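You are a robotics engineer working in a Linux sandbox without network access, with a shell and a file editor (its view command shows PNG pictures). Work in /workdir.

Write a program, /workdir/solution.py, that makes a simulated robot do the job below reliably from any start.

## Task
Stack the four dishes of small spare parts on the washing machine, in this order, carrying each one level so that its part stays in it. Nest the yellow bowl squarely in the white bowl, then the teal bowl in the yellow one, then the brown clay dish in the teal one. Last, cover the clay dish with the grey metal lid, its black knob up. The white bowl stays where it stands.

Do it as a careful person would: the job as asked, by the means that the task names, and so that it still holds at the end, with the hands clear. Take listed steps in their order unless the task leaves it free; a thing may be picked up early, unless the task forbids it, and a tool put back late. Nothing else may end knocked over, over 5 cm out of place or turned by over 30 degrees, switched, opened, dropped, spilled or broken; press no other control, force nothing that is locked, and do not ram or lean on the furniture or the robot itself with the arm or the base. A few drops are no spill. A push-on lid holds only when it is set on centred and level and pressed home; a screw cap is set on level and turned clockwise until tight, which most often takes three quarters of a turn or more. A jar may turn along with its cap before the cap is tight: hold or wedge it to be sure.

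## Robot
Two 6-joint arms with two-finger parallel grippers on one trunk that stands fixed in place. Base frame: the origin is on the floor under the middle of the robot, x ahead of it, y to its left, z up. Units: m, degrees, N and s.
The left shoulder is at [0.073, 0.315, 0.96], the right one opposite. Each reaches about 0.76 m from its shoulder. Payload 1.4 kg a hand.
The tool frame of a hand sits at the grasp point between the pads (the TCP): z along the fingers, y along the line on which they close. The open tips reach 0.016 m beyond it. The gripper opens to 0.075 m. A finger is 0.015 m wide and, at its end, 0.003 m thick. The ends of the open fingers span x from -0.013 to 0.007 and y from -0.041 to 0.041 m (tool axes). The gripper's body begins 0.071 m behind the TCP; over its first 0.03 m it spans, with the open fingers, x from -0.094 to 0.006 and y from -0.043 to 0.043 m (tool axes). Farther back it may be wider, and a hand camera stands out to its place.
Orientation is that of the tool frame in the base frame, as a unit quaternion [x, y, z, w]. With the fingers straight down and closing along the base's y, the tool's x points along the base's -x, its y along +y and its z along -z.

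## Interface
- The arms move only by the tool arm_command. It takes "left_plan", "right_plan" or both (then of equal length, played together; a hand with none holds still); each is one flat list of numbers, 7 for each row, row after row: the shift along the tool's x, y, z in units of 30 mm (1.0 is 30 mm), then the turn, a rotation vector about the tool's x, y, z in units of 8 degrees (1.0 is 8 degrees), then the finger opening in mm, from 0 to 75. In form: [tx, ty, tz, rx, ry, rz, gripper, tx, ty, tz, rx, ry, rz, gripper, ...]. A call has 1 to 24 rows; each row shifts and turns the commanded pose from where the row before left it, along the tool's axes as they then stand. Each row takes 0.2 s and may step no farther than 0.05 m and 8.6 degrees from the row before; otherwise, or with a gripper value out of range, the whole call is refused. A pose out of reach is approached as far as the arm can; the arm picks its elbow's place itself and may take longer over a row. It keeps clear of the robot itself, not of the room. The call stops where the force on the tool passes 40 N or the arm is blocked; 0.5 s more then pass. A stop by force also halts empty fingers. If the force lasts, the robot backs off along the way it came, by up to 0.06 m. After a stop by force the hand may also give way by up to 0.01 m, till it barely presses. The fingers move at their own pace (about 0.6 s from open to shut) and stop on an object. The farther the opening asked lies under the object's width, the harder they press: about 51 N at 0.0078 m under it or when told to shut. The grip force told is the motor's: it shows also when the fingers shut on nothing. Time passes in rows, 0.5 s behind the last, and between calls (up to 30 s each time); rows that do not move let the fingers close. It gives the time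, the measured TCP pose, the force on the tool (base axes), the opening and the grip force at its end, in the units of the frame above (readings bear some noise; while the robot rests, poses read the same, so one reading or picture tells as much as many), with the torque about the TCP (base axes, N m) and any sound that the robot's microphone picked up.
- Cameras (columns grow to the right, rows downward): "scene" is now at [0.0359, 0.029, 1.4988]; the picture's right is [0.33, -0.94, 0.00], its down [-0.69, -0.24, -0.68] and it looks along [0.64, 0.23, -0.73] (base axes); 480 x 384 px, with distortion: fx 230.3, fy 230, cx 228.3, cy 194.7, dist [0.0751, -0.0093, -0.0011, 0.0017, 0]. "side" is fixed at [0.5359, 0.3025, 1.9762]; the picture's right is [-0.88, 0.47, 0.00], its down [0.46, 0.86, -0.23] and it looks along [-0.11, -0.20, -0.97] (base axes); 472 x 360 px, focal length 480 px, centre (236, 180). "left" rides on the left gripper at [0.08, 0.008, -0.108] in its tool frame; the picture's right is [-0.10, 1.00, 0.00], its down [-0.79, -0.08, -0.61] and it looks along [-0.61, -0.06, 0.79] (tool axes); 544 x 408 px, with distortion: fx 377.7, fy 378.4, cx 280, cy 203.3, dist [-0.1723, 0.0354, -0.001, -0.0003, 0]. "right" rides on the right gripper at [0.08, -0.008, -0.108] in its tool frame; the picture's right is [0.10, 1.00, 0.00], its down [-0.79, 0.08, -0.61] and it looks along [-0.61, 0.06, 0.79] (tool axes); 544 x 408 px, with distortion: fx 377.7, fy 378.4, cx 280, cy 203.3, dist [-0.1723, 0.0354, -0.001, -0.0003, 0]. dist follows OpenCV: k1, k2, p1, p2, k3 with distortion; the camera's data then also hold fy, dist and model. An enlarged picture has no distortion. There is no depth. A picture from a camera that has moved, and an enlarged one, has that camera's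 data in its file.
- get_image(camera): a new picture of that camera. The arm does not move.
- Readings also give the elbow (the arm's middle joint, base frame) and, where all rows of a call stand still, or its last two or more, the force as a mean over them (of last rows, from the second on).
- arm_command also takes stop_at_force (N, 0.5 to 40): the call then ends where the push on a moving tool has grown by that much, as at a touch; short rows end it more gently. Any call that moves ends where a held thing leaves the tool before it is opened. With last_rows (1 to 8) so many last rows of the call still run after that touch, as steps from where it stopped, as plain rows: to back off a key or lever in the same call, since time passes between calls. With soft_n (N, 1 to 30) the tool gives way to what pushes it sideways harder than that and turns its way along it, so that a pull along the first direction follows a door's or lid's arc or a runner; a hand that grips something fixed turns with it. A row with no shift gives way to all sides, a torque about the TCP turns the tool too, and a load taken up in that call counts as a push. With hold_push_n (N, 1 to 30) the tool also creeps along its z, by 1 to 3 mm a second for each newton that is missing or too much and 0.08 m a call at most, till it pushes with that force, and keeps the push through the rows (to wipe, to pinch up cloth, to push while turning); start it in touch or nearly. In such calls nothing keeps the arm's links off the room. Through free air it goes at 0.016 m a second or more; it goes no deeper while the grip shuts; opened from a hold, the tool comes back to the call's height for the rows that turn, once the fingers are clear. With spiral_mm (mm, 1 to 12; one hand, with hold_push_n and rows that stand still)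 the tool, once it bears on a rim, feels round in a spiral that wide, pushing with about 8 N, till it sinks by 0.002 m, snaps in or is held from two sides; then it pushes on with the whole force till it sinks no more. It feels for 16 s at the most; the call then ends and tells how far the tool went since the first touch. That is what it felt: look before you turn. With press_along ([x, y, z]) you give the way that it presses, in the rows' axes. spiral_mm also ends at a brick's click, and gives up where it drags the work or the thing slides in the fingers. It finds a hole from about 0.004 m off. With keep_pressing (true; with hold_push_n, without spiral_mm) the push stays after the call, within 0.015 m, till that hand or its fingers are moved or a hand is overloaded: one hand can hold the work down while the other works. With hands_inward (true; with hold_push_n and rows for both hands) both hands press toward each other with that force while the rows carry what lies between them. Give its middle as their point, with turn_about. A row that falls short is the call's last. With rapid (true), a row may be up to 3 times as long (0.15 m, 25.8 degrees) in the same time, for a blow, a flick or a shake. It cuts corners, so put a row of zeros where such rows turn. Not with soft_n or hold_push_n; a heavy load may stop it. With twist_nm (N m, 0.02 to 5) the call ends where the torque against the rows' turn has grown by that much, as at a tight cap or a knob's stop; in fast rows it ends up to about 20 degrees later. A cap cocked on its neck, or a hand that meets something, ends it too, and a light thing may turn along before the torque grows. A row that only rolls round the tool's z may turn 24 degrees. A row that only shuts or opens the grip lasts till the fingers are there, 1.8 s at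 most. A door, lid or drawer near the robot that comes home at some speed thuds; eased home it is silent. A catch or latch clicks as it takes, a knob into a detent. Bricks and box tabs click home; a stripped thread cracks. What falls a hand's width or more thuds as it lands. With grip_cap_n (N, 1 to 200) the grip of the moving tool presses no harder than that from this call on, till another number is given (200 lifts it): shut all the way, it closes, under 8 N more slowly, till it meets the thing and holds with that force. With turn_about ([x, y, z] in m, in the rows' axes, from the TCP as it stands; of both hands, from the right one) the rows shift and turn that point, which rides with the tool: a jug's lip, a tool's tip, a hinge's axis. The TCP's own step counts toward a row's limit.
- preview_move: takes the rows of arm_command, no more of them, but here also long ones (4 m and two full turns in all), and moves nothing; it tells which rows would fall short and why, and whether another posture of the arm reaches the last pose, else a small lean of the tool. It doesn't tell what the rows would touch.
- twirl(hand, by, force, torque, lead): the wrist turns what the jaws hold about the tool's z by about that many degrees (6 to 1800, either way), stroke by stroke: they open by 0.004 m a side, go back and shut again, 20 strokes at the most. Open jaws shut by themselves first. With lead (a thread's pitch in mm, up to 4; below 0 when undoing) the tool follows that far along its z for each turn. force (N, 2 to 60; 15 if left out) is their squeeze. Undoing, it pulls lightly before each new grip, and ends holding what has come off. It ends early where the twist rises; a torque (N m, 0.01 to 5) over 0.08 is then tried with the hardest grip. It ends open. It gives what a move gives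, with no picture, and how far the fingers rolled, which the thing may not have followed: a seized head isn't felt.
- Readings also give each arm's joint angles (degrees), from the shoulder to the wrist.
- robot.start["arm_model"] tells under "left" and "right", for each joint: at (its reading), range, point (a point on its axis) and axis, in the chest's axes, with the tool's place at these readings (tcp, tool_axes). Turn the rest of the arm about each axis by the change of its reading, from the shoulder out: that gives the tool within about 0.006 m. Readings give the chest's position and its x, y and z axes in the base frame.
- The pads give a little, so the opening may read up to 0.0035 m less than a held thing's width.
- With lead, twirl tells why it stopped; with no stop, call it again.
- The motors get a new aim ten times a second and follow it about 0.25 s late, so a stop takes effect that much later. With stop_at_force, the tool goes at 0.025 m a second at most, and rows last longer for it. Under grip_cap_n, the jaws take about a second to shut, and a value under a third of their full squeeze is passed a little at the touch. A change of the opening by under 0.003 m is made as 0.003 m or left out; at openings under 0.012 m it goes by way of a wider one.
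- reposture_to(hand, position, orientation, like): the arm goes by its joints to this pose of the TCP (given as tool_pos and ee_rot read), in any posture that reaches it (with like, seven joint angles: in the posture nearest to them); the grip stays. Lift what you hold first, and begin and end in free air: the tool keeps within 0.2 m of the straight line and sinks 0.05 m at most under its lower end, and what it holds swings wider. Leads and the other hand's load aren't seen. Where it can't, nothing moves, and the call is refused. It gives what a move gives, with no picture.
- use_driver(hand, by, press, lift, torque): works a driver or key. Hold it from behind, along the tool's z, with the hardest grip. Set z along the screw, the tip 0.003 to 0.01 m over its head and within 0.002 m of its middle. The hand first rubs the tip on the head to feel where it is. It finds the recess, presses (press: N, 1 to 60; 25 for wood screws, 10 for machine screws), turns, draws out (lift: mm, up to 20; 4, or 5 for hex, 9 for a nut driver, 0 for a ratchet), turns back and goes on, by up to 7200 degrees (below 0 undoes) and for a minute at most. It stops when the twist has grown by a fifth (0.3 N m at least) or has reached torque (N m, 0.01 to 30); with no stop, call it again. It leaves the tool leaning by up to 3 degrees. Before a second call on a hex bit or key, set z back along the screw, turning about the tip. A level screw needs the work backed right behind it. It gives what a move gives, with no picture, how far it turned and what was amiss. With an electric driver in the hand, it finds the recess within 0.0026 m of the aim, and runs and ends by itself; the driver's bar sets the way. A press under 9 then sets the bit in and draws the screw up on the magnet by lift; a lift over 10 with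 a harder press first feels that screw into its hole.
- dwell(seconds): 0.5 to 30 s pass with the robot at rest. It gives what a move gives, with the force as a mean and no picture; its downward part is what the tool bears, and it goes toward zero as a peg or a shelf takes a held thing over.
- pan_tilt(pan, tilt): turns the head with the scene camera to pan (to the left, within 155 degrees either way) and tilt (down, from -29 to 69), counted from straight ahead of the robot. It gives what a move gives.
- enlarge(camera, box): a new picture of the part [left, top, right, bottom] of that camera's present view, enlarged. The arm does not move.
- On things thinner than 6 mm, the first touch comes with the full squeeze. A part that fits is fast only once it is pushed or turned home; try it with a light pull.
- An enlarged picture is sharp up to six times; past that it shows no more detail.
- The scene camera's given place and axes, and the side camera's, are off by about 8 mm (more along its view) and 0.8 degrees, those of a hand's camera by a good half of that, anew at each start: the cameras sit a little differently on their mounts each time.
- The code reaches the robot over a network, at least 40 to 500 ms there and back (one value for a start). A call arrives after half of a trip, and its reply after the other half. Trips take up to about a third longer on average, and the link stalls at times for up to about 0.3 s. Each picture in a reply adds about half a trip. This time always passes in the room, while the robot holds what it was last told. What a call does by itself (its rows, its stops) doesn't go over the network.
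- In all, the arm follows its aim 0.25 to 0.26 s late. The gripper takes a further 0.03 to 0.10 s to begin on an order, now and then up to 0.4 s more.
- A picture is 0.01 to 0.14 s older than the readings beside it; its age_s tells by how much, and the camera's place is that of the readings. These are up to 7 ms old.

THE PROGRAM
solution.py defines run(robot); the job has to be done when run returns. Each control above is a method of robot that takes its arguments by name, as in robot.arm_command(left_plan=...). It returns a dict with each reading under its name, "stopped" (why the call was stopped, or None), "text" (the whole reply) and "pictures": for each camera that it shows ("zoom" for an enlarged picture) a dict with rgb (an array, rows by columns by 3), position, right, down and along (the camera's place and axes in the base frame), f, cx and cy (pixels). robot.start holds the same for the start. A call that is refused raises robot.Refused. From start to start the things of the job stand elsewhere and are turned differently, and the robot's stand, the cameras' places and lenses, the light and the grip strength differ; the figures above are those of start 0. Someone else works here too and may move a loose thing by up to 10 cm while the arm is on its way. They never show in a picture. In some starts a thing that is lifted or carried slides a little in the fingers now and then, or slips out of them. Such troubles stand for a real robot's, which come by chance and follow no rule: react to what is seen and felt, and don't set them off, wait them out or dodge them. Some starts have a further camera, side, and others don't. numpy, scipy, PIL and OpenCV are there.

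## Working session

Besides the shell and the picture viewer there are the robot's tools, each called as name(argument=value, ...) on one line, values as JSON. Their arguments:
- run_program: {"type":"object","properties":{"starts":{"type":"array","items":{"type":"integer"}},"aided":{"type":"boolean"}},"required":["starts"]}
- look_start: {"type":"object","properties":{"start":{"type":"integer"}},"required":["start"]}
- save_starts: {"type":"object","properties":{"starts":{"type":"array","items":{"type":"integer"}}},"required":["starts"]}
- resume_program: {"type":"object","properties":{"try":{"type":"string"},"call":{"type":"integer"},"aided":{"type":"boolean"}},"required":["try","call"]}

Start 0 reads:
time_s: 0.0
left_tool_pos: [0.2665, 0.5866, 0.8878]
left_ee_rot: [-0.002, 1.0, 0.006, 0.0]
left_wrist_force: [1.5, 0.1, 0.5]
left_moment: [0.0, 0.0, 0.03]
left_grip_width: 0.0749
left_finger_force: 0.1
left_joint angles: [-48.7, 26.0, 0.0, 93.7, 59.7, 90.5, -48.5]
left_elbow: [0.1501, 0.4021, 1.1969]
right_tool_pos: [0.394, -0.2974, 0.8849]
right_ee_rot: [-0.005, 1.0, 0.003, -0.006]
right_wrist_force: [0.3, -0.6, 0.0]
right_moment: [-0.02, 0.02, -0.01]
right_grip_width: 0.0749
right_finger_force: 0.1
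right_joint angles: [0.3, 26.8, 0.0, 93.3, 60.5, 89.6, -0.3]
right_elbow: [0.1992, -0.299, 1.1962]
chest position: [-0.0001, -0.0001, 0.96]
chest axes: [[1.0, 0.0, 0.0], [0.0, 1.0, 0.0], [0.0, 0.0, 1.0]]
head pan, tilt: [19.5, 46.9]
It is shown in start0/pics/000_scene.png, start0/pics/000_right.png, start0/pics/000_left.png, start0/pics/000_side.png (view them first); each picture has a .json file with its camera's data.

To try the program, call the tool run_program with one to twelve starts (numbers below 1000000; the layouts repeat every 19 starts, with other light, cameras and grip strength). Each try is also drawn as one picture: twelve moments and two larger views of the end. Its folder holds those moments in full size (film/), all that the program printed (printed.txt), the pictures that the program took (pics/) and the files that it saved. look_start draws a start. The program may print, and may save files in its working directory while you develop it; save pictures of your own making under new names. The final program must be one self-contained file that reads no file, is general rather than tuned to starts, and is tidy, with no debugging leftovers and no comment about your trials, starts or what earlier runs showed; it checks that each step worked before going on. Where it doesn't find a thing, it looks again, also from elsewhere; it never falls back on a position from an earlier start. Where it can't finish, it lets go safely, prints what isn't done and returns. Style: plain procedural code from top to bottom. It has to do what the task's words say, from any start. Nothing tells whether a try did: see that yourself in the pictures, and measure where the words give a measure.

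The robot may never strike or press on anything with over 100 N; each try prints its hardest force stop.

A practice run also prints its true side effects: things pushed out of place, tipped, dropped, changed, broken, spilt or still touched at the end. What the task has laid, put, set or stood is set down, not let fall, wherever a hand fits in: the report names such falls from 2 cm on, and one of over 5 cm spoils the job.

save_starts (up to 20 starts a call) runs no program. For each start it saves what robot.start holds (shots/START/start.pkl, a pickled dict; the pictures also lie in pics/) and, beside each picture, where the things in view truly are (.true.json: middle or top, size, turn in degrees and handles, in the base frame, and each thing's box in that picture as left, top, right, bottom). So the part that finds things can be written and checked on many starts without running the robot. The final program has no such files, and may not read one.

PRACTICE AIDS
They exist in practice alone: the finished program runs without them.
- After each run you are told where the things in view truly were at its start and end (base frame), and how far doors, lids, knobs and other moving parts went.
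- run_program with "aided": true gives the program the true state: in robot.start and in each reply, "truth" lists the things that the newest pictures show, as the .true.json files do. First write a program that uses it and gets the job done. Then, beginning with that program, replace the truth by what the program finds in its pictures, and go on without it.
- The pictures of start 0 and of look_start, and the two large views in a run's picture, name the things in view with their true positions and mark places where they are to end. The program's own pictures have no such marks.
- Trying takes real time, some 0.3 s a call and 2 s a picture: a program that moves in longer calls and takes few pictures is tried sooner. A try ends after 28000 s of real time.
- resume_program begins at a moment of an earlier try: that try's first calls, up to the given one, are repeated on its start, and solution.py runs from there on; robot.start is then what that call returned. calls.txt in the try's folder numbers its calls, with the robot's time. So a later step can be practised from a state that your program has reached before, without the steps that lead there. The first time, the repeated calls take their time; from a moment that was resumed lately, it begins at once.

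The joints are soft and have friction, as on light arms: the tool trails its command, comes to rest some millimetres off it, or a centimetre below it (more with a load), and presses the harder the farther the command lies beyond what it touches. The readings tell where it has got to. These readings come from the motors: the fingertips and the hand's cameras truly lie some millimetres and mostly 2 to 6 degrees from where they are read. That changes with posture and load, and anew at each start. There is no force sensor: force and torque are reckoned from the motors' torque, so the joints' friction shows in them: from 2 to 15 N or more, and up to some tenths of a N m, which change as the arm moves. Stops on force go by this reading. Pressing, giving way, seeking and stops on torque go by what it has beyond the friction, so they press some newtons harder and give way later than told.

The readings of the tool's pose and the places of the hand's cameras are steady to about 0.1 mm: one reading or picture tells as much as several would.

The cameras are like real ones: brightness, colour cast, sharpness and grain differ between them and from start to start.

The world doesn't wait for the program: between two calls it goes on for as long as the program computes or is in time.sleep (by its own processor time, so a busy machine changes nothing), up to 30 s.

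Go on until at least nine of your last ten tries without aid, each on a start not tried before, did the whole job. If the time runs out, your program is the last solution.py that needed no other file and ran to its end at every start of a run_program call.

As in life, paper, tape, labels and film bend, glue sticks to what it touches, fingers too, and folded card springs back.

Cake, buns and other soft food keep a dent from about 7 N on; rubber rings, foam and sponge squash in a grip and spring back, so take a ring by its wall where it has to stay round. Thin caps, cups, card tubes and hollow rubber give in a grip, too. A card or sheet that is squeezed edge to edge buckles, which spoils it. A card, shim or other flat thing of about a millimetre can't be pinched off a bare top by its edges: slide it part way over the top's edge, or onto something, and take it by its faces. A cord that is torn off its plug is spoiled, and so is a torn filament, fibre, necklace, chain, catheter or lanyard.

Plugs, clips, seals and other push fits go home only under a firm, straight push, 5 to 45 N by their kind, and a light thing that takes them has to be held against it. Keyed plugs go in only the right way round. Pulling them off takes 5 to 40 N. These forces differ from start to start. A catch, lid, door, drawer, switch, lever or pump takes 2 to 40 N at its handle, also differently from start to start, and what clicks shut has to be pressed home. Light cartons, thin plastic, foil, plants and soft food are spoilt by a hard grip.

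```bash
cd /workdir; ls -laR . | head -50; cat start0/pics/*.json; nproc; free -g; python3 -V; pip list 2>/dev/null | head -50
```

```text
.:
total 16
drwxr-xr-x  4 agent agent 4096 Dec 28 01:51 .
drwxr-xr-x 22 root  root  4096 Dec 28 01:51 ..
drwxr-xr-x  2 agent agent 4096 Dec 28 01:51 pics
drwxr-xr-x  3 agent agent 4096 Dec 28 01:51 start0

./pics:
total 8
drwxr-xr-x 2 agent agent 4096 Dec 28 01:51 .
drwxr-xr-x 4 agent agent 4096 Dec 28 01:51 ..

./start0:
total 12
drwxr-xr-x 3 agent agent 4096 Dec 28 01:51 .
drwxr-xr-x 4 agent agent 4096 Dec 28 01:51 ..
drwxr-xr-x 2 agent agent 4096 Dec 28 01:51 pics

./start0/pics:
total 1260
drwxr-xr-x 2 agent agent   4096 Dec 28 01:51 .
drwxr-xr-x 3 agent agent   4096 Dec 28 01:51 ..
-rw-r--r-- 1 agent agent    278 Jan  1  1970 000_left.json
-rw-r--r-- 1 agent agent 338087 Jan  1  1970 000_left.png
-rw-r--r-- 1 agent agent    278 Jan  1  1970 000_right.json
-rw-r--r-- 1 agent agent 321128 Jan  1  1970 000_right.png
-rw-r--r-- 1 agent agent    276 Jan  1  1970 000_scene.json
-rw-r--r-- 1 agent agent 318593 Jan  1  1970 000_scene.png
-rw-r--r-- 1 agent agent    197 Jan  1  1970 000_side.json
-rw-r--r-- 1 agent agent 280212 Jan  1  1970 000_side.png
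{"position": [0.1857, 0.5925, 0.9959], "right": [0.0938, 0.9955, 0.0135], "down": [0.7864, -0.0823, 0.6121], "along": [0.6105, -0.0468, -0.7906], "f": 377.7, "cx": 280.0, "cy": 203.3, "fy": 378.4, "dist": [-0.1723, 0.0354, -0.001, -0.0003, 0], "model": "radial", "age_s": 0.051}{"position": [0.3163, -0.3058, 0.9927], "right": [-0.1079, 0.9942, 0.0086], "down": [0.7932, 0.0809, 0.6036], "along": [0.5993, 0.0719, -0.7973], "f": 377.7, "cx": 280.0, "cy": 203.3, "fy": 378.4, "dist": [-0.1723, 0.0354, -0.001, -0.0003, 0], "model": "radial", "age_s": 0.036}{"position": [0.0359, 0.029, 1.4988], "right": [0.3338, -0.9426, 0.0], "down": [-0.6881, -0.2437, -0.6835], "along": [0.6443, 0.2282, -0.7299], "f": 230.3, "cx": 228.3, "cy": 194.7, "fy": 230.0, "dist": [0.0751, -0.0093, -0.0011, 0.0017, 0], "model": "radial", "age_s": 0.029}{"position": [0.5359, 0.3025, 1.9762], "right": [-0.8824, 0.4704, 0.0], "down": [0.4577, 0.8586, -0.2309], "along": [-0.1086, -0.2037, -0.973], "f": 480.1, "cx": 236.0, "cy": 180.0, "age_s": 0.046}2
               total        used        free      shared  buff/cache   available
Mem:               3           0           3           0           0           3
Swap:              0           0           0
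Python 3.13.15
```

View /workdir/start0/pics/000_scene.png

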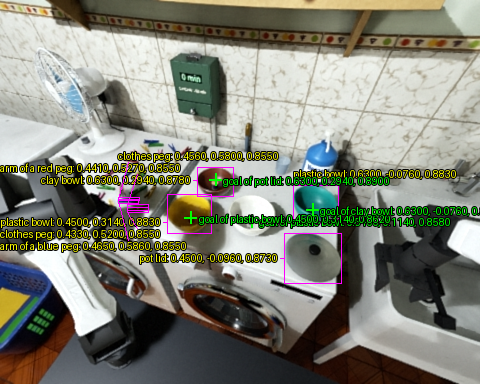

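View /workdir/start0/pics/000_right.png

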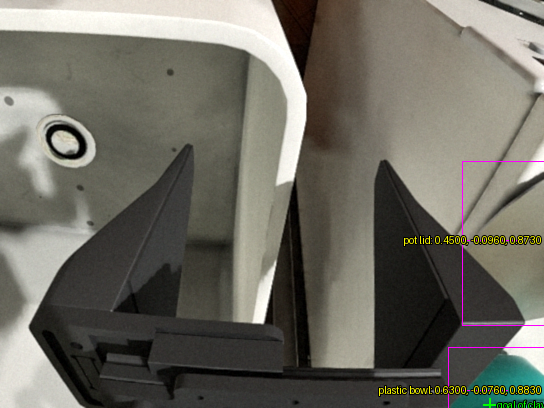

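View /workdir/start0/pics/000_left.png

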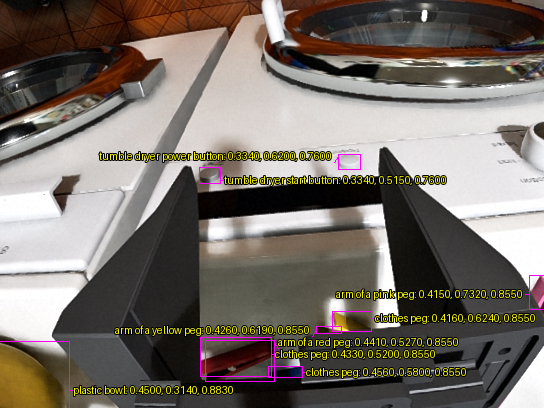

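View /workdir/start0/pics/000_side.png

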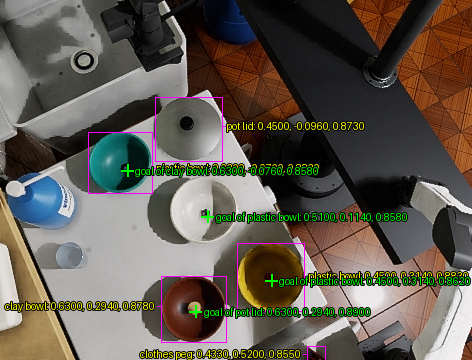

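save_starts(starts=[0,1,2,3,4,5,6,7,8,9,10,11,12,13,14,15,16,17,18])

```text
shots/0: start.pkl, pics/000_scene.true.json, pics/000_right.true.json, pics/000_left.true.json, pics/000_side.true.json
shots/1: start.pkl, pics/000_scene.true.json, pics/000_right.true.json, pics/000_left.true.json, pics/000_side.true.json
shots/2: start.pkl, pics/000_scene.true.json, pics/000_right.true.json, pics/000_left.true.json, pics/000_side.true.json
shots/3: start.pkl, pics/000_scene.true.json, pics/000_right.true.json, pics/000_left.true.json, pics/000_side.true.json
shots/4: start.pkl, pics/000_scene.true.json, pics/000_right.true.json, pics/000_left.true.json, pics/000_side.true.json
shots/5: start.pkl, pics/000_scene.true.json, pics/000_right.true.json, pics/000_left.true.json, pics/000_side.true.json
shots/6: start.pkl, pics/000_scene.true.json, pics/000_right.true.json, pics/000_left.true.json, pics/000_side.true.json
shots/7: start.pkl, pics/000_scene.true.json, pics/000_right.true.json, pics/000_left.true.json, pics/000_side.true.json
shots/8: start.pkl, pics/000_scene.true.json, pics/000_right.true.json, pics/000_left.true.json, pics/000_side.true.json
shots/9: start.pkl, pics/000_scene.true.json, pics/000_right.true.json, pics/000_left.true.json, pics/000_side.true.json
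shots/10: start.pkl, pics/000_scene.true.json, pics/000_right.true.json, pics/000_left.true.json, pics/000_side.true.json
shots/11: start.pkl, pics/000_scene.true.json, pics/000_right.true.json, pics/000_left.true.json, pics/000_side.true.json
shots/12: start.pkl, pics/000_scene.true.json, pics/000_right.true.json, pics/000_left.true.json, pics/000_side.true.json
shots/13: start.pkl, pics/000_scene.true.json, pics/000_right.true.json, pics/000_left.true.json, pics/000_side.true.json
shots/14: start.pkl, pics/000_scene.true.json, pics/000_right.true.json, pics/000_left.true.json, pics/000_side.true.json
shots/15: start.pkl, pics/000_scene.true.json, pics/000_right.true.json, pics/000_left.true.json, pics/000_side.true.json
shots/16: start.pkl, pics/000_scene.true.json, pics/000_right.true.json, pics/000_left.true.json, pics/000_side.true.json
shots/17: start.pkl, pics/000_scene.true.json, pics/000_right.true.json, pics/000_left.true.json, pics/000_side.true.json
shots/18: start.pkl, pics/000_scene.true.json, pics/000_right.true.json, pics/000_left.true.json, pics/000_side.true.json
```

```bash
cd /workdir; ls shots/0 shots/0/pics; cat shots/0/pics/000_scene.true.json; echo; cat shots/0/pics/000_side.true.json; python3 -c "
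import pickle
s=pickle.load(open('shots/0/start.pkl','rb'))
for k,v in s.items():
    if k=='pictures':
        for c,p in v.items(): print(c,{a:(b if a!='rgb' else b.shape) for a,b in p.items()})
    else: print(k,repr(v))
"; python3 -c "
import numpy,scipy,cv2,PIL; print(numpy.__version__,scipy.__version__,cv2.__version__,PIL.__version__)
try:
    import matplotlib; print('mpl')
except Exception as e: print(e)
"
```

```text
shots/0:
pics
start.pkl

shots/0/pics:
000_left.json
000_left.png
000_left.true.json
000_right.json
000_right.png
000_right.true.json
000_scene.json
000_scene.png
000_scene.true.json
000_side.json
000_side.png
000_side.true.json
{"time_s": 0.0, "things": [{"name": "plastic bowl", "centre": [0.45, 0.314, 0.883], "size": [0.14, 0.133, 0.066], "yaw": 90.0, "tilt": 0, "foot_top_z": [0.85, 0.916], "box": [167, 194, 211, 233]}, {"name": "breakfast bowl", "top": [0.51, 0.114, 0.855], "size": [0.065, 0.065], "yaw": 90.0}, {"name": "plastic bowl", "centre": [0.63, -0.076, 0.883], "size": [0.14, 0.133, 0.066], "yaw": 90.0, "tilt": 0, "foot_top_z": [0.85, 0.916], "box": [293, 185, 338, 223]}, {"name": "mill bowl", "top": [0.45, 0.314, 0.855], "size": [0.061, 0.061], "yaw": 90.0}, {"name": "clay bowl", "centre": [0.63, 0.294, 0.878], "size": [0.14, 0.14, 0.056], "yaw": 90.0, "tilt": 0, "foot_top_z": [0.85, 0.906], "box": [197, 167, 233, 196]}, {"name": "fruit bowl", "top": [0.63, -0.076, 0.855], "size": [0.061, 0.061], "yaw": 90.0}, {"name": "pot lid", "centre": [0.45, -0.096, 0.873], "size": [0.166, 0.166, 0.046], "yaw": 90.0, "tilt": 0, "foot_top_z": [0.85, 0.896], "handles": [[0.45, -0.096, 0.89]], "box": [284, 233, 341, 283]}, {"name": "tumble dryer power button", "centre": [0.334, 0.62, 0.76], "handles": [[0.332, 0.62, 0.76]], "moves": "slides", "axis": [1.0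, 0.0, 0.0], "now": -0.0, "shut_open": [0.0, 0.002]}, {"name": "tumble dryer start button", "centre": [0.334, 0.515, 0.76], "handles": [[0.332, 0.515, 0.76]], "moves": "slides", "axis": [1.0, 0.0, 0.0], "now": -0.0, "shut_open": [0.0, 0.002]}, {"name": "clothes peg", "centre": [0.416, 0.624, 0.855], "size": [0.072, 0.01, 0.011], "yaw": 53.0, "tilt": 0, "foot_top_z": [0.85, 0.861]}, {"name": "arm of a yellow peg", "centre": [0.426, 0.619, 0.855], "moves": "turns", "axis": [0.0, 0.0, -1.0], "pivot": [0.42, 0.621, 0.855], "now": -0.0, "shut_open": [0.0, 22.0]}, {"name": "clothes peg", "centre": [0.433, 0.52, 0.855], "size": [0.072, 0.01, 0.011], "yaw": 121.0, "tilt": 0, "foot_top_z": [0.85, 0.861], "box": [127, 207, 148, 212]}, {"name": "arm of a red peg", "centre": [0.441, 0.527, 0.855], "moves": "turns", "axis": [0.0, 0.0, -1.0], "pivot": [0.437, 0.523, 0.855], "now": -0.0, "shut_open": [0.0, 22.0], "box": [127, 204, 148, 210]}, {"name": "clothes peg", "centre": [0.456, 0.58, 0.855], "size": [0.072, 0.01, 0.011], "yaw": 113.0, "tilt": 0, "foot_top_z": [0.85, 0.861], "box": [118, 199, 138, 203]}, {"name": "arm of a blue peg", "centre": [0.465, 0.586, 0.855], "moves": "turns", "axis": [0.0, 0.0, -1.0], "pivot": [0.461, 0.582, 0.855], "now": -0.0, "shut_open": [0.0, 22.0], "box": [118, 197, 139, 200]}, {"name": "arm of a pink peg", "centre": [0.415, 0.732, 0.855], "moves": "turns", "axis": [0.0, 0.0, -1.0], "pivot": [0.414, 0.738, 0.855], "now": -0.0, "shut_open": [0.0, 22.0]}]}
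{"time_s": 0.0, "things": [{"name": "plastic bowl", "centre": [0.45, 0.314, 0.883], "size": [0.14, 0.133, 0.066], "yaw": 90.0, "tilt": 0, "foot_top_z": [0.85, 0.916], "box": [237, 243, 304, 311]}, {"name": "breakfast bowl", "top": [0.51, 0.114, 0.855], "size": [0.065, 0.065], "yaw": 90.0}, {"name": "plastic bowl", "centre": [0.63, -0.076, 0.883], "size": [0.14, 0.133, 0.066], "yaw": 90.0, "tilt": 0, "foot_top_z": [0.85, 0.916], "box": [88, 132, 152, 193]}, {"name": "mill bowl", "top": [0.45, 0.314, 0.855], "size": [0.061, 0.061], "yaw": 90.0}, {"name": "clay bowl", "centre": [0.63, 0.294, 0.878], "size": [0.14, 0.14, 0.056], "yaw": 90.0, "tilt": 0, "foot_top_z": [0.85, 0.906], "box": [161, 276, 226, 342]}, {"name": "fruit bowl", "top": [0.63, -0.076, 0.855], "size": [0.061, 0.061], "yaw": 90.0}, {"name": "pot lid", "centre": [0.45, -0.096, 0.873], "size": [0.166, 0.166, 0.046], "yaw": 90.0, "tilt": 0, "foot_top_z": [0.85, 0.896], "handles": [[0.45, -0.096, 0.89]], "box": [155, 97, 222, 161]}, {"name": "tumble dryer power button", "centre": [0.334, 0.62, 0.76], "handles": [[0.332, 0.62, 0.76]], "moves": "slides", "axis": [1.0, 0.0, 0.0], "now": -0.0, "shut_open": [0.0, 0.002]}, {"name": "tumble dryer start button", "centre": [0.334, 0.515, 0.76], "handles": [[0.332, 0.515, 0.76]], "moves": "slides", "axis": [1.0, 0.0, 0.0], "now": -0.0, "shut_open": [0.0, 0.002]}, {"name": "clothes peg", "centre": [0.416, 0.624, 0.855], "size": [0.072, 0.01, 0.011], "yaw": 53.0, "tilt": 0, "foot_top_z": [0.85, 0.861]}, {"name": "arm of a yellow peg", "centre": [0.426, 0.619, 0.855], "moves": "turns", "axis": [0.0, 0.0, -1.0], "pivot": [0.42, 0.621, 0.855], "now": -0.0, "shut_open": [0.0, 22.0]}, {"name": "clothes peg", "centre": [0.433, 0.52, 0.855], "size": [0.072, 0.01, 0.011], "yaw": 121.0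, "tilt": 0, "foot_top_z": [0.85, 0.861], "box": [307, 346, 325, 360]}, {"name": "arm of a red peg", "centre": [0.441, 0.527, 0.855], "moves": "turns", "axis": [0.0, 0.0, -1.0], "pivot": [0.437, 0.523, 0.855], "now": -0.0, "shut_open": [0.0, 22.0]}, {"name": "clothes peg", "centre": [0.456, 0.58, 0.855], "size": [0.072, 0.01, 0.011], "yaw": 113.0, "tilt": 0, "foot_top_z": [0.85, 0.861]}, {"name": "arm of a blue peg", "centre": [0.465, 0.586, 0.855], "moves": "turns", "axis": [0.0, 0.0, -1.0], "pivot": [0.461, 0.582, 0.855], "now": -0.0, "shut_open": [0.0, 22.0]}, {"name": "arm of a pink peg", "centre": [0.415, 0.732, 0.855], "moves": "turns", "axis": [0.0, 0.0, -1.0], "pivot": [0.414, 0.738, 0.855], "now": -0.0, "shut_open": [0.0, 22.0]}]}stopped None
text 'time_s: 0.0\nleft_tool_pos: [0.2665, 0.5866, 0.8878]\nleft_ee_rot: [-0.002, 1.0, 0.006, 0.0]\nleft_wrist_force: [1.5, 0.1, 0.5]\nleft_moment: [0.0, 0.0, 0.03]\nleft_grip_width: 0.0749\nleft_finger_force: 0.1\nleft_joint angles: [-48.7, 26.0, 0.0, 93.7, 59.7, 90.5, -48.5]\nleft_elbow: [0.1501, 0.4021, 1.1969]\nright_tool_pos: [0.394, -0.2974, 0.8849]\nright_ee_rot: [-0.005, 1.0, 0.003, -0.006]\nright_wrist_force: [0.3, -0.6, 0.0]\nright_moment: [-0.02, 0.02, -0.01]\nright_grip_width: 0.0749\nright_finger_force: 0.1\nright_joint angles: [0.3, 26.8, 0.0, 93.3, 60.5, 89.6, -0.3]\nright_elbow: [0.1992, -0.299, 1.1962]\nchest position: [-0.0001, -0.0001, 0.96]\nchest axes: [[1.0, 0.0, 0.0], [0.0, 1.0, 0.0], [0.0, 0.0, 1.0]]\nhead pan, tilt: [19.5, 46.9]'
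time_s 0.0
left_tool_pos [0.2665, 0.5866, 0.8878]
left_ee_rot [-0.002, 1.0, 0.006, 0.0]
left_wrist_force [1.5, 0.1, 0.5]
left_moment [0.0, 0.0, 0.03]
left_grip_width 0.0749
left_finger_force 0.1
left_joint angles [-48.7, 26.0, 0.0, 93.7, 59.7, 90.5, -48.5]
left_elbow [0.1501, 0.4021, 1.1969]
right_tool_pos [0.394, -0.2974, 0.8849]
right_ee_rot [-0.005, 1.0, 0.003, -0.006]
right_wrist_force [0.3, -0.6, 0.0]
right_moment [-0.02, 0.02, -0.01]
right_grip_width 0.0749
right_finger_force 0.1
right_joint angles [0.3, 26.8, 0.0, 93.3, 60.5, 89.6, -0.3]
right_elbow [0.1992, -0.299, 1.1962]
chest position [-0.0001, -0.0001, 0.96]
chest axes [[1.0, 0.0, 0.0], [0.0, 1.0, 0.0], [0.0, 0.0, 1.0]]
head pan, tilt [19.5, 46.9]
scene {'position': array([0.0359, 0.029 , 1.4988]), 'right': array([ 0.3338, -0.9426,  0.    ]), 'down': array([-0.6881, -0.2437, -0.6835]), 'along': array([ 0.6443,  0.2282, -0.7299]), 'f': 230.3, 'cx': 228.3, 'cy': 194.7, 'fy': 230.0, 'dist': array([ 0.0751, -0.0093, -0.0011,  0.0017,  0.    ]), 'model': 'radial', 'age_s': 0.029, 'rgb': (384, 480, 3)}
right {'position': array([ 0.3163, -0.3058,  0.9927]), 'right': array([-0.1079,  0.9942,  0.0086]), 'down': array([0.7932, 0.0809, 0.6036]), 'along': array([ 0.5993,  0.0719, -0.7973]), 'f': 377.7, 'cx': 280.0, 'cy': 203.3, 'fy': 378.4, 'dist': array([-0.1723,  0.0354, -0.001 , -0.0003,  0.    ]), 'model': 'radial', 'age_s': 0.036, 'rgb': (408, 544, 3)}
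left {'position': array([0.1857, 0.5925, 0.9959]), 'right': array([0.0938, 0.9955, 0.0135]), 'down': array([ 0.7864, -0.0823,  0.6121]), 'along': array([ 0.6105, -0.0468, -0.7906]), 'f': 377.7, 'cx': 280.0, 'cy': 203.3, 'fy': 378.4, 'dist': array([-0.1723,  0.0354, -0.001 , -0.0003,  0.    ]), 'model': 'radial', 'age_s': 0.051, 'rgb': (408, 544, 3)}
side {'position': array([0.5359, 0.3025, 1.9762]), 'right': array([-0.8824,  0.4704,  0.    ]), 'down': array([ 0.4577,  0.8586, -0.2309]), 'along': array([-0.1086, -0.2037, -0.973 ]), 'f': 480.1, 'cx': 236.0, 'cy': 180.0, 'age_s': 0.046, 'rgb': (360, 472, 3)}
arm_model {'left': {'at': [-48.68, 26.0, 0.0, 93.7, 59.71, 90.46, -48.5], 'range': [[-148.0, 173.0], [-88.0, 118.0], [0.0, 0.0], [2.0, 175.0], [-88.0, 88.0], [2.0, 178.0], [-118.0, 118.0]], 'point': [[0.06, 0.3, -0.0409], [0.0732, 0.315, 0.0], [0.0732, 0.315, 0.0], [0.1496, 0.4019, 0.2373], [0.3098, 0.5841, 0.168], [0.3363, 0.6143, 0.0944], [0.3103, 0.5851, 0.0587]], 'axis': [[0.0, 0.0, -1.0], [-0.751, 0.6603, 0.0], [0.0, 0.0, 0.0], [-0.751, 0.6603, 0.0], [-0.751, 0.6603, 0.0], [0.6602, 0.751, 0.0101], [-0.0007, -0.0129, 0.9999]], 'slides': [False, False, False, False, False, False, False], 'tcp': [0.2664, 0.5867, -0.0723], 'tool_axes': [[-1.0, -0.0031, -0.0007], [-0.0031, 0.9999, 0.0129], [0.0007, 0.0129, -0.9999]]}, 'right': {'at': [0.28, 26.83, 0.0, 93.34, 60.54, 89.6, -0.31], 'range': [[-148.0, 173.0], [-88.0, 118.0], [0.0, 0.0], [2.0, 175.0], [-88.0, 88.0], [2.0, 178.0], [-118.0, 118.0]], 'point': [[0.06, -0.3, -0.0409], [0.08, -0.2999, 0.0], [0.08, -0.2999, 0.0], [0.1991, -0.2993, 0.2356], [0.4411, -0.2981, 0.1643], [0.4797, -0.2979, 0.0898], [0.4397, -0.2979, 0.055]], 'axis': [[0.0, 0.0, 1.0], [-0.005, 1.0, 0.0], [0.0, 0.0, 0.0], [-0.005, 1.0, 0.0], [-0.005, 1.0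, 0.0], [-0.9999, -0.005, 0.0125], [-0.0125, 0.007, -0.9999]], 'slides': [False, False, False, False, False, False, False], 'tcp': [0.3941, -0.2974, -0.0754], 'tool_axes': [[-0.9999, -0.0103, 0.0124], [-0.0102, 0.9999, 0.0071], [-0.0125, 0.007, -0.9999]]}}
2.3.5 1.16.1 4.12.0 12.3.0
No module named 'matplotlib'
```

```bash
cd /workdir; cat > summ.py <<'E'
import json,pickle,sys,glob
for s in range(19):
    st=pickle.load(open(f'shots/{s}/start.pkl','rb'))
    th={}
    for c in ['scene','side']:
        try: t=json.load(open(f'shots/{s}/pics/000_{c}.true.json'))['things']
        except: continue
        for x in t:
            if 'bowl' in x['name'] or 'lid' in x['name']:
                th[(x['name'],tuple(x.get('centre',x.get('top'))))]=x
    print(s,list(st['pictures']),st['head pan, tilt'],st['left_tool_pos'],st['right_tool_pos'],st['chest position'], st['pictures']['scene']['position'],st['pictures']['scene']['f'],st['pictures']['scene']['rgb'].shape,st['pictures']['left']['rgb'].shape,st['pictures']['left']['f'])
    for k,x in th.items(): print('    ',k,x['size'],x.get('yaw'),x.get('foot_top_z'))
E
python3 summ.py
python3 -c "
from PIL import Image
ims=[Image.open(f'shots/{s}/pics/000_scene.png') for s in range(19)]
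for k in range(2):
    W=Image.new('RGB',(480*4,384*3))
    for i,im in enumerate(ims[k*12:k*12+12]): W.paste(im,(480*(i%4),384*(i//4)))
    W.save(f'pics/scenes{k}.png')
"
```

```text
0 ['scene', 'right', 'left', 'side'] [19.5, 46.9] [0.2665, 0.5866, 0.8878] [0.394, -0.2974, 0.8849] [-0.0001, -0.0001, 0.96] [0.0359 0.029  1.4988] 230.3 (384, 480, 3) (408, 544, 3) 377.7
     ('plastic bowl', (0.45, 0.314, 0.883)) [0.14, 0.133, 0.066] 90.0 [0.85, 0.916]
     ('breakfast bowl', (0.51, 0.114, 0.855)) [0.065, 0.065] 90.0 None
     ('plastic bowl', (0.63, -0.076, 0.883)) [0.14, 0.133, 0.066] 90.0 [0.85, 0.916]
     ('mill bowl', (0.45, 0.314, 0.855)) [0.061, 0.061] 90.0 None
     ('clay bowl', (0.63, 0.294, 0.878)) [0.14, 0.14, 0.056] 90.0 [0.85, 0.906]
     ('fruit bowl', (0.63, -0.076, 0.855)) [0.061, 0.061] 90.0 None
     ('pot lid', (0.45, -0.096, 0.873)) [0.166, 0.166, 0.046] 90.0 [0.85, 0.896]
1 ['scene', 'right', 'left', 'side'] [0.6, 49.2] [0.3064, 0.2997, 0.8857] [0.3978, -0.2991, 0.885] [0.0001, 0.0001, 0.96] [3.8600e-02 9.0000e-04 1.4953e+00] 184.1 (384, 480, 3) (408, 544, 3) 377.7
     ('plastic bowl', (0.471, 0.25, 0.883)) [0.14, 0.133, 0.066] 90.0 [0.85, 0.916]
     ('breakfast bowl', (0.531, 0.05, 0.855)) [0.065, 0.065] 90.0 None
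     ('plastic bowl', (0.651, -0.14, 0.883)) [0.14, 0.133, 0.066] 90.0 [0.85, 0.916]
     ('mill bowl', (0.471, 0.25, 0.855)) [0.061, 0.061] 90.0 None
     ('clay bowl', (0.651, 0.23, 0.878)) [0.14, 0.14, 0.056] 90.0 [0.85, 0.906]
     ('fruit bowl', (0.651, -0.14, 0.855)) [0.061, 0.061] 90.0 None
     ('pot lid', (0.471, -0.16, 0.873)) [0.166, 0.166, 0.046] 90.0 [0.85, 0.896]
2 ['scene', 'right', 'left', 'side'] [-0.3, 43.7] [0.2801, 0.5758, 0.89] [0.3984, -0.3002, 0.8854] [-0.0002, -0.0001, 0.9601] [ 4.3900e-02 -4.0000e-04  1.5036e+00] 237.1 (384, 480, 3) (408, 544, 3) 377.7
     ('plastic bowl', (0.527, 0.3, 0.883)) [0.14, 0.133, 0.066] 90.0 [0.85, 0.916]
     ('breakfast bowl', (0.587, 0.1, 0.855)) [0.065, 0.065] 90.0 None
     ('plastic bowl', (0.707, -0.09, 0.883)) [0.14, 0.133, 0.066] 90.0 [0.85, 0.916]
     ('mill bowl', (0.527, 0.3, 0.855)) [0.061, 0.061] 90.0 None
     ('clay bowl', (0.707, 0.28, 0.878)) [0.14, 0.14, 0.056] 90.0 [0.85, 0.906]
     ('fruit bowl', (0.707, -0.09, 0.855)) [0.061, 0.061] 90.0 None
     ('pot lid', (0.502, -0.136, 0.873)) [0.166, 0.166, 0.046] -148.0 [0.85, 0.896]
3 ['scene', 'right', 'left', 'side'] [-5.1, 50.2] [0.306, 0.3009, 0.8862] [0.3945, -0.2998, 0.8859] [-0.0, -0.0, 0.9598] [ 0.0371 -0.0075  1.4938] 219.1 (384, 480, 3) (408, 544, 3) 377.7
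     ('plastic bowl', (0.5, 0.257, 0.883)) [0.14, 0.133, 0.066] 90.0 [0.85, 0.916]
     ('breakfast bowl', (0.56, 0.057, 0.855)) [0.065, 0.065] 90.0 None
     ('plastic bowl', (0.68, -0.133, 0.883)) [0.14, 0.133, 0.066] 90.0 [0.85, 0.916]
     ('mill bowl', (0.5, 0.257, 0.855)) [0.061, 0.061] 90.0 None
     ('clay bowl', (0.68, 0.237, 0.878)) [0.14, 0.14, 0.056] 90.0 [0.85, 0.906]
     ('fruit bowl', (0.68, -0.133, 0.855)) [0.061, 0.061] 90.0 None
     ('pot lid', (0.49, -0.138, 0.873)) [0.166, 0.166, 0.046] -12.0 [0.85, 0.896]
4 ['scene', 'right', 'left', 'side'] [11.9, 45.4] [0.3067, 0.2998, 0.8857] [0.3978, -0.2996, 0.8854] [-0.0, 0.0001, 0.9599] [0.0404 0.0182 1.501 ] 223.5 (384, 480, 3) (408, 544, 3) 377.7
     ('plastic bowl', (0.5, 0.258, 0.883)) [0.14, 0.133, 0.066] 90.0 [0.85, 0.916]
     ('breakfast bowl', (0.56, 0.058, 0.855)) [0.065, 0.065] 90.0 None
     ('plastic bowl', (0.68, -0.132, 0.883)) [0.14, 0.133, 0.066] 90.0 [0.85, 0.916]
     ('mill bowl', (0.5, 0.258, 0.855)) [0.061, 0.061] 90.0 None
     ('clay bowl', (0.68, 0.238, 0.878)) [0.14, 0.14, 0.056] 90.0 [0.85, 0.906]
     ('fruit bowl', (0.68, -0.132, 0.855)) [0.061, 0.061] 90.0 None
     ('pot lid', (0.49, -0.148, 0.873)) [0.166, 0.166, 0.046] -172.0 [0.85, 0.896]
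5 ['scene', 'right', 'left', 'side'] [11.5, 54.9] [0.306, 0.3006, 0.8865] [0.3993, -0.3004, 0.8854] [0.0002, -0.0001, 0.96] [0.0307 0.0156 1.4872] 202.7 (384, 480, 3) (408, 544, 3) 377.7
     ('plastic bowl', (0.45, 0.254, 0.883)) [0.14, 0.133, 0.066] 90.0 [0.85, 0.916]
     ('breakfast bowl', (0.51, 0.054, 0.855)) [0.065, 0.065] 90.0 None
     ('plastic bowl', (0.63, -0.136, 0.883)) [0.14, 0.133, 0.066] 90.0 [0.85, 0.916]
     ('mill bowl', (0.45, 0.254, 0.855)) [0.061, 0.061] 90.0 None
     ('clay bowl', (0.63, 0.234, 0.878)) [0.14, 0.14, 0.056] 90.0 [0.85, 0.906]
     ('fruit bowl', (0.63, -0.136, 0.855)) [0.061, 0.061] 90.0 None
     ('pot lid', (0.439, -0.121, 0.873)) [0.166, 0.166, 0.046] -91.0 [0.85, 0.896]
6 ['scene', 'right', 'left', 'side'] [-1.6, 45.2] [0.3066, 0.3006, 0.8862] [0.3982, -0.3002, 0.8856] [-0.0, -0.0, 0.9601] [ 0.0425 -0.0025  1.5012] 220.2 (384, 480, 3) (408, 544, 3) 377.7
     ('plastic bowl', (0.45, 0.265, 0.883)) [0.14, 0.133, 0.066] 90.0 [0.85, 0.916]
     ('breakfast bowl', (0.51, 0.065, 0.855)) [0.065, 0.065] 90.0 None
     ('plastic bowl', (0.63, -0.125, 0.883)) [0.14, 0.133, 0.066] 90.0 [0.85, 0.916]
     ('mill bowl', (0.45, 0.265, 0.855)) [0.061, 0.061] 90.0 None
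     ('clay bowl', (0.63, 0.245, 0.878)) [0.14, 0.14, 0.056] 90.0 [0.85, 0.906]
     ('fruit bowl', (0.63, -0.125, 0.855)) [0.061, 0.061] 90.0 None
     ('pot lid', (0.453, -0.127, 0.873)) [0.166, 0.166, 0.046] 91.0 [0.85, 0.896]
7 ['scene', 'right', 'left', 'side'] [-3.3, 48.1] [0.282, 0.578, 0.8924] [0.3946, -0.2978, 0.8855] [-0.0, 0.0001, 0.9601] [ 0.0395 -0.0049  1.497 ] 200.2 (384, 480, 3) (408, 544, 3) 377.7
     ('plastic bowl', (0.506, 0.3, 0.883)) [0.14, 0.133, 0.066] 90.0 [0.85, 0.916]
     ('breakfast bowl', (0.566, 0.1, 0.855)) [0.065, 0.065] 90.0 None
     ('plastic bowl', (0.686, -0.09, 0.883)) [0.14, 0.133, 0.066] 90.0 [0.85, 0.916]
     ('mill bowl', (0.506, 0.3, 0.855)) [0.061, 0.061] 90.0 None
     ('clay bowl', (0.686, 0.28, 0.878)) [0.14, 0.14, 0.056] 90.0 [0.85, 0.906]
     ('fruit bowl', (0.686, -0.09, 0.855)) [0.061, 0.061] 90.0 None
     ('pot lid', (0.48, -0.137, 0.873)) [0.166, 0.166, 0.046] -121.0 [0.85, 0.896]
8 ['scene', 'right', 'left', 'side'] [5.9, 43.3] [0.3083, 0.3022, 0.8861] [0.397, -0.3021, 0.8845] [0.0, 0.0001, 0.9598] [0.0438 0.0093 1.5043] 184.8 (384, 480, 3) (408, 544, 3) 377.7
     ('plastic bowl', (0.499, 0.25, 0.883)) [0.14, 0.133, 0.066] 90.0 [0.85, 0.916]
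     ('breakfast bowl', (0.559, 0.05, 0.855)) [0.065, 0.065] 90.0 None
     ('plastic bowl', (0.679, -0.14, 0.883)) [0.14, 0.133, 0.066] 90.0 [0.85, 0.916]
     ('mill bowl', (0.499, 0.25, 0.855)) [0.061, 0.061] 90.0 None
     ('clay bowl', (0.679, 0.23, 0.878)) [0.14, 0.14, 0.056] 90.0 [0.85, 0.906]
     ('fruit bowl', (0.679, -0.14, 0.855)) [0.061, 0.061] 90.0 None
     ('pot lid', (0.449, -0.167, 0.873)) [0.166, 0.166, 0.046] -51.0 [0.85, 0.896]
9 ['scene', 'right', 'left', 'side'] [10.3, 52.0] [0.3979, 0.3033, 0.8863] [0.3997, -0.2995, 0.8854] [-0.0, -0.0001, 0.96] [0.0343 0.0145 1.4912] 187.9 (384, 480, 3) (408, 544, 3) 377.7
     ('plastic bowl', (0.556, 0.3, 0.883)) [0.14, 0.133, 0.066] 90.0 [0.85, 0.916]
     ('breakfast bowl', (0.616, 0.1, 0.855)) [0.065, 0.065] 90.0 None
     ('plastic bowl', (0.736, -0.09, 0.883)) [0.14, 0.133, 0.066] 90.0 [0.85, 0.916]
     ('mill bowl', (0.556, 0.3, 0.855)) [0.061, 0.061] 90.0 None
     ('clay bowl', (0.736, 0.28, 0.878)) [0.14, 0.14, 0.056] 90.0 [0.85, 0.906]
     ('fruit bowl', (0.736, -0.09, 0.855)) [0.061, 0.061] 90.0 None
     ('pot lid', (0.486, -0.113, 0.873)) [0.166, 0.166, 0.046] 176.0 [0.85, 0.896]
10 ['scene', 'right', 'left', 'side'] [-11.9, 43.4] [0.3983, 0.303, 0.8857] [0.397, -0.3018, 0.8845] [-0.0, 0.0, 0.9599] [ 0.0422 -0.0186  1.5041] 246.6 (384, 480, 3) (408, 544, 3) 377.7
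     ('plastic bowl', (0.5, 0.168, 0.883)) [0.14, 0.133, 0.066] 90.0 [0.85, 0.916]
     ('breakfast bowl', (0.56, -0.032, 0.855)) [0.065, 0.065] 90.0 None
     ('plastic bowl', (0.68, -0.222, 0.883)) [0.14, 0.133, 0.066] 90.0 [0.85, 0.916]
     ('mill bowl', (0.5, 0.168, 0.855)) [0.061, 0.061] 90.0 None
     ('clay bowl', (0.68, 0.148, 0.878)) [0.14, 0.14, 0.056] 90.0 [0.85, 0.906]
     ('fruit bowl', (0.68, -0.222, 0.855)) [0.061, 0.061] 90.0 None
     ('pot lid', (0.491, -0.237, 0.873)) [0.166, 0.166, 0.046] -161.0 [0.85, 0.896]
11 ['scene', 'right', 'left', 'side'] [14.2, 46.5] [0.3995, 0.3009, 0.8859] [0.3986, -0.301, 0.8847] [-0.0001, -0.0002, 0.96] [0.0386 0.0214 1.4994] 217.8 (384, 480, 3) (408, 544, 3) 377.7
     ('plastic bowl', (0.55, 0.26, 0.883)) [0.14, 0.133, 0.066] 90.0 [0.85, 0.916]
     ('breakfast bowl', (0.61, 0.06, 0.855)) [0.065, 0.065] 90.0 None
     ('plastic bowl', (0.73, -0.13, 0.883)) [0.14, 0.133, 0.066] 90.0 [0.85, 0.916]
     ('mill bowl', (0.55, 0.26, 0.855)) [0.061, 0.061] 90.0 None
     ('clay bowl', (0.73, 0.24, 0.878)) [0.14, 0.14, 0.056] 90.0 [0.85, 0.906]
     ('fruit bowl', (0.73, -0.13, 0.855)) [0.061, 0.061] 90.0 None
     ('pot lid', (0.55, -0.15, 0.873)) [0.166, 0.166, 0.046] 90.0 [0.85, 0.896]
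12 ['scene', 'right', 'left', 'side'] [-1.9, 41.1] [0.307, 0.3021, 0.8866] [0.3979, -0.3, 0.8856] [0.0001, -0.0001, 0.9598] [ 0.0461 -0.0029  1.5077] 214.8 (384, 480, 3) (408, 544, 3) 377.7
     ('plastic bowl', (0.5, 0.252, 0.883)) [0.14, 0.133, 0.066] 90.0 [0.85, 0.916]
     ('breakfast bowl', (0.56, 0.052, 0.855)) [0.065, 0.065] 90.0 None
     ('plastic bowl', (0.68, -0.138, 0.883)) [0.14, 0.133, 0.066] 90.0 [0.85, 0.916]
     ('mill bowl', (0.5, 0.252, 0.855)) [0.061, 0.061] 90.0 None
     ('clay bowl', (0.68, 0.232, 0.878)) [0.14, 0.14, 0.056] 90.0 [0.85, 0.906]
     ('fruit bowl', (0.68, -0.138, 0.855)) [0.061, 0.061] 90.0 None
     ('pot lid', (0.5, -0.158, 0.873)) [0.166, 0.166, 0.046] 90.0 [0.85, 0.896]
13 ['scene', 'right', 'left', 'side'] [-5.4, 46.6] [0.3944, 0.3008, 0.8911] [0.3984, -0.3, 0.8845] [0.0001, -0.0001, 0.9597] [ 0.0408 -0.0082  1.4992] 180.0 (384, 480, 3) (408, 544, 3) 377.7
     ('plastic bowl', (0.421, 0.25, 0.883)) [0.14, 0.133, 0.066] 90.0 [0.85, 0.916]
     ('breakfast bowl', (0.481, 0.05, 0.855)) [0.065, 0.065] 90.0 None
     ('plastic bowl', (0.601, -0.14, 0.883)) [0.14, 0.133, 0.066] 90.0 [0.85, 0.916]
     ('mill bowl', (0.421, 0.25, 0.855)) [0.061, 0.061] 90.0 None
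     ('clay bowl', (0.601, 0.23, 0.878)) [0.14, 0.14, 0.056] 90.0 [0.85, 0.906]
     ('fruit bowl', (0.601, -0.14, 0.855)) [0.061, 0.061] 90.0 None
     ('pot lid', (0.421, -0.16, 0.873)) [0.166, 0.166, 0.046] 90.0 [0.85, 0.896]
14 ['scene', 'right', 'left', 'side'] [15.2, 44.0] [0.2741, 0.5815, 0.8891] [0.3983, -0.3031, 0.8846] [0.0001, -0.0001, 0.9599] [0.0405 0.0235 1.5031] 201.6 (384, 480, 3) (408, 544, 3) 377.7
     ('plastic bowl', (0.55, 0.316, 0.883)) [0.14, 0.133, 0.066] 90.0 [0.85, 0.916]
     ('breakfast bowl', (0.61, 0.116, 0.855)) [0.065, 0.065] 90.0 None
     ('plastic bowl', (0.73, -0.074, 0.883)) [0.14, 0.133, 0.066] 90.0 [0.85, 0.916]
     ('mill bowl', (0.55, 0.316, 0.855)) [0.061, 0.061] 90.0 None
     ('clay bowl', (0.73, 0.296, 0.878)) [0.14, 0.14, 0.056] 90.0 [0.85, 0.906]
     ('fruit bowl', (0.73, -0.074, 0.855)) [0.061, 0.061] 90.0 None
     ('pot lid', (0.534, -0.071, 0.873)) [0.166, 0.166, 0.046] 104.0 [0.85, 0.896]
15 ['scene', 'right', 'left', 'side'] [3.4, 52.0] [0.3027, 0.3, 0.8906] [0.3976, -0.297, 0.8841] [-0.0, 0.0, 0.9599] [0.0355 0.0047 1.4913] 223.5 (384, 480, 3) (408, 544, 3) 377.7
     ('plastic bowl', (0.5, 0.213, 0.883)) [0.14, 0.133, 0.066] 90.0 [0.85, 0.916]
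     ('breakfast bowl', (0.56, 0.013, 0.855)) [0.065, 0.065] 90.0 None
     ('plastic bowl', (0.68, -0.177, 0.883)) [0.14, 0.133, 0.066] 90.0 [0.85, 0.916]
     ('mill bowl', (0.5, 0.213, 0.855)) [0.061, 0.061] 90.0 None
     ('clay bowl', (0.68, 0.193, 0.878)) [0.14, 0.14, 0.056] 90.0 [0.85, 0.906]
     ('fruit bowl', (0.68, -0.177, 0.855)) [0.061, 0.061] 90.0 None
     ('pot lid', (0.5, -0.197, 0.873)) [0.166, 0.166, 0.046] 90.0 [0.85, 0.896]
16 ['scene', 'right', 'left', 'side'] [-0.5, 40.9] [0.3965, 0.3034, 0.8849] [0.3968, -0.3026, 0.8843] [-0.0002, -0.0001, 0.9602] [ 4.6400e-02 -8.0000e-04  1.5081e+00] 244.1 (384, 480, 3) (408, 544, 3) 377.7
     ('plastic bowl', (0.544, 0.25, 0.883)) [0.14, 0.133, 0.066] 90.0 [0.85, 0.916]
     ('breakfast bowl', (0.604, 0.05, 0.855)) [0.065, 0.065] 90.0 None
     ('plastic bowl', (0.724, -0.14, 0.883)) [0.14, 0.133, 0.066] 90.0 [0.85, 0.916]
     ('mill bowl', (0.544, 0.25, 0.855)) [0.061, 0.061] 90.0 None
     ('clay bowl', (0.724, 0.23, 0.878)) [0.14, 0.14, 0.056] 90.0 [0.85, 0.906]
     ('fruit bowl', (0.724, -0.14, 0.855)) [0.061, 0.061] 90.0 None
     ('pot lid', (0.514, -0.186, 0.873)) [0.166, 0.166, 0.046] 0.0 [0.85, 0.896]
17 ['scene', 'right', 'left', 'side'] [19.9, 39.9] [0.2736, 0.588, 0.8911] [0.3985, -0.2973, 0.8844] [-0.0, 0.0001, 0.96] [0.0415 0.0317 1.5096] 201.0 (384, 480, 3) (408, 544, 3) 377.7
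     ('plastic bowl', (0.55, 0.329, 0.883)) [0.14, 0.133, 0.066] 90.0 [0.85, 0.916]
     ('breakfast bowl', (0.61, 0.129, 0.855)) [0.065, 0.065] 90.0 None
     ('plastic bowl', (0.73, -0.061, 0.883)) [0.14, 0.133, 0.066] 90.0 [0.85, 0.916]
     ('mill bowl', (0.55, 0.329, 0.855)) [0.061, 0.061] 90.0 None
     ('clay bowl', (0.73, 0.309, 0.878)) [0.14, 0.14, 0.056] 90.0 [0.85, 0.906]
     ('fruit bowl', (0.73, -0.061, 0.855)) [0.061, 0.061] 90.0 None
     ('pot lid', (0.55, -0.081, 0.873)) [0.166, 0.166, 0.046] 90.0 [0.85, 0.896]
18 ['scene', 'right', 'left', 'side'] [6.2, 53.1] [0.3062, 0.2998, 0.8848] [0.398, -0.3007, 0.8844] [0.0001, -0.0001, 0.9602] [0.0339 0.0086 1.4897] 232.4 (384, 480, 3) (408, 544, 3) 377.7
     ('plastic bowl', (0.45, 0.281, 0.883)) [0.14, 0.133, 0.066] 90.0 [0.85, 0.916]
     ('breakfast bowl', (0.51, 0.081, 0.855)) [0.065, 0.065] 90.0 None
     ('plastic bowl', (0.63, -0.109, 0.883)) [0.14, 0.133, 0.066] 90.0 [0.85, 0.916]
     ('mill bowl', (0.45, 0.281, 0.855)) [0.061, 0.061] 90.0 None
     ('clay bowl', (0.63, 0.261, 0.878)) [0.14, 0.14, 0.056] 90.0 [0.85, 0.906]
     ('fruit bowl', (0.63, -0.109, 0.855)) [0.061, 0.061] 90.0 None
     ('pot lid', (0.435, -0.153, 0.873)) [0.166, 0.166, 0.046] -66.0 [0.85, 0.896]
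```

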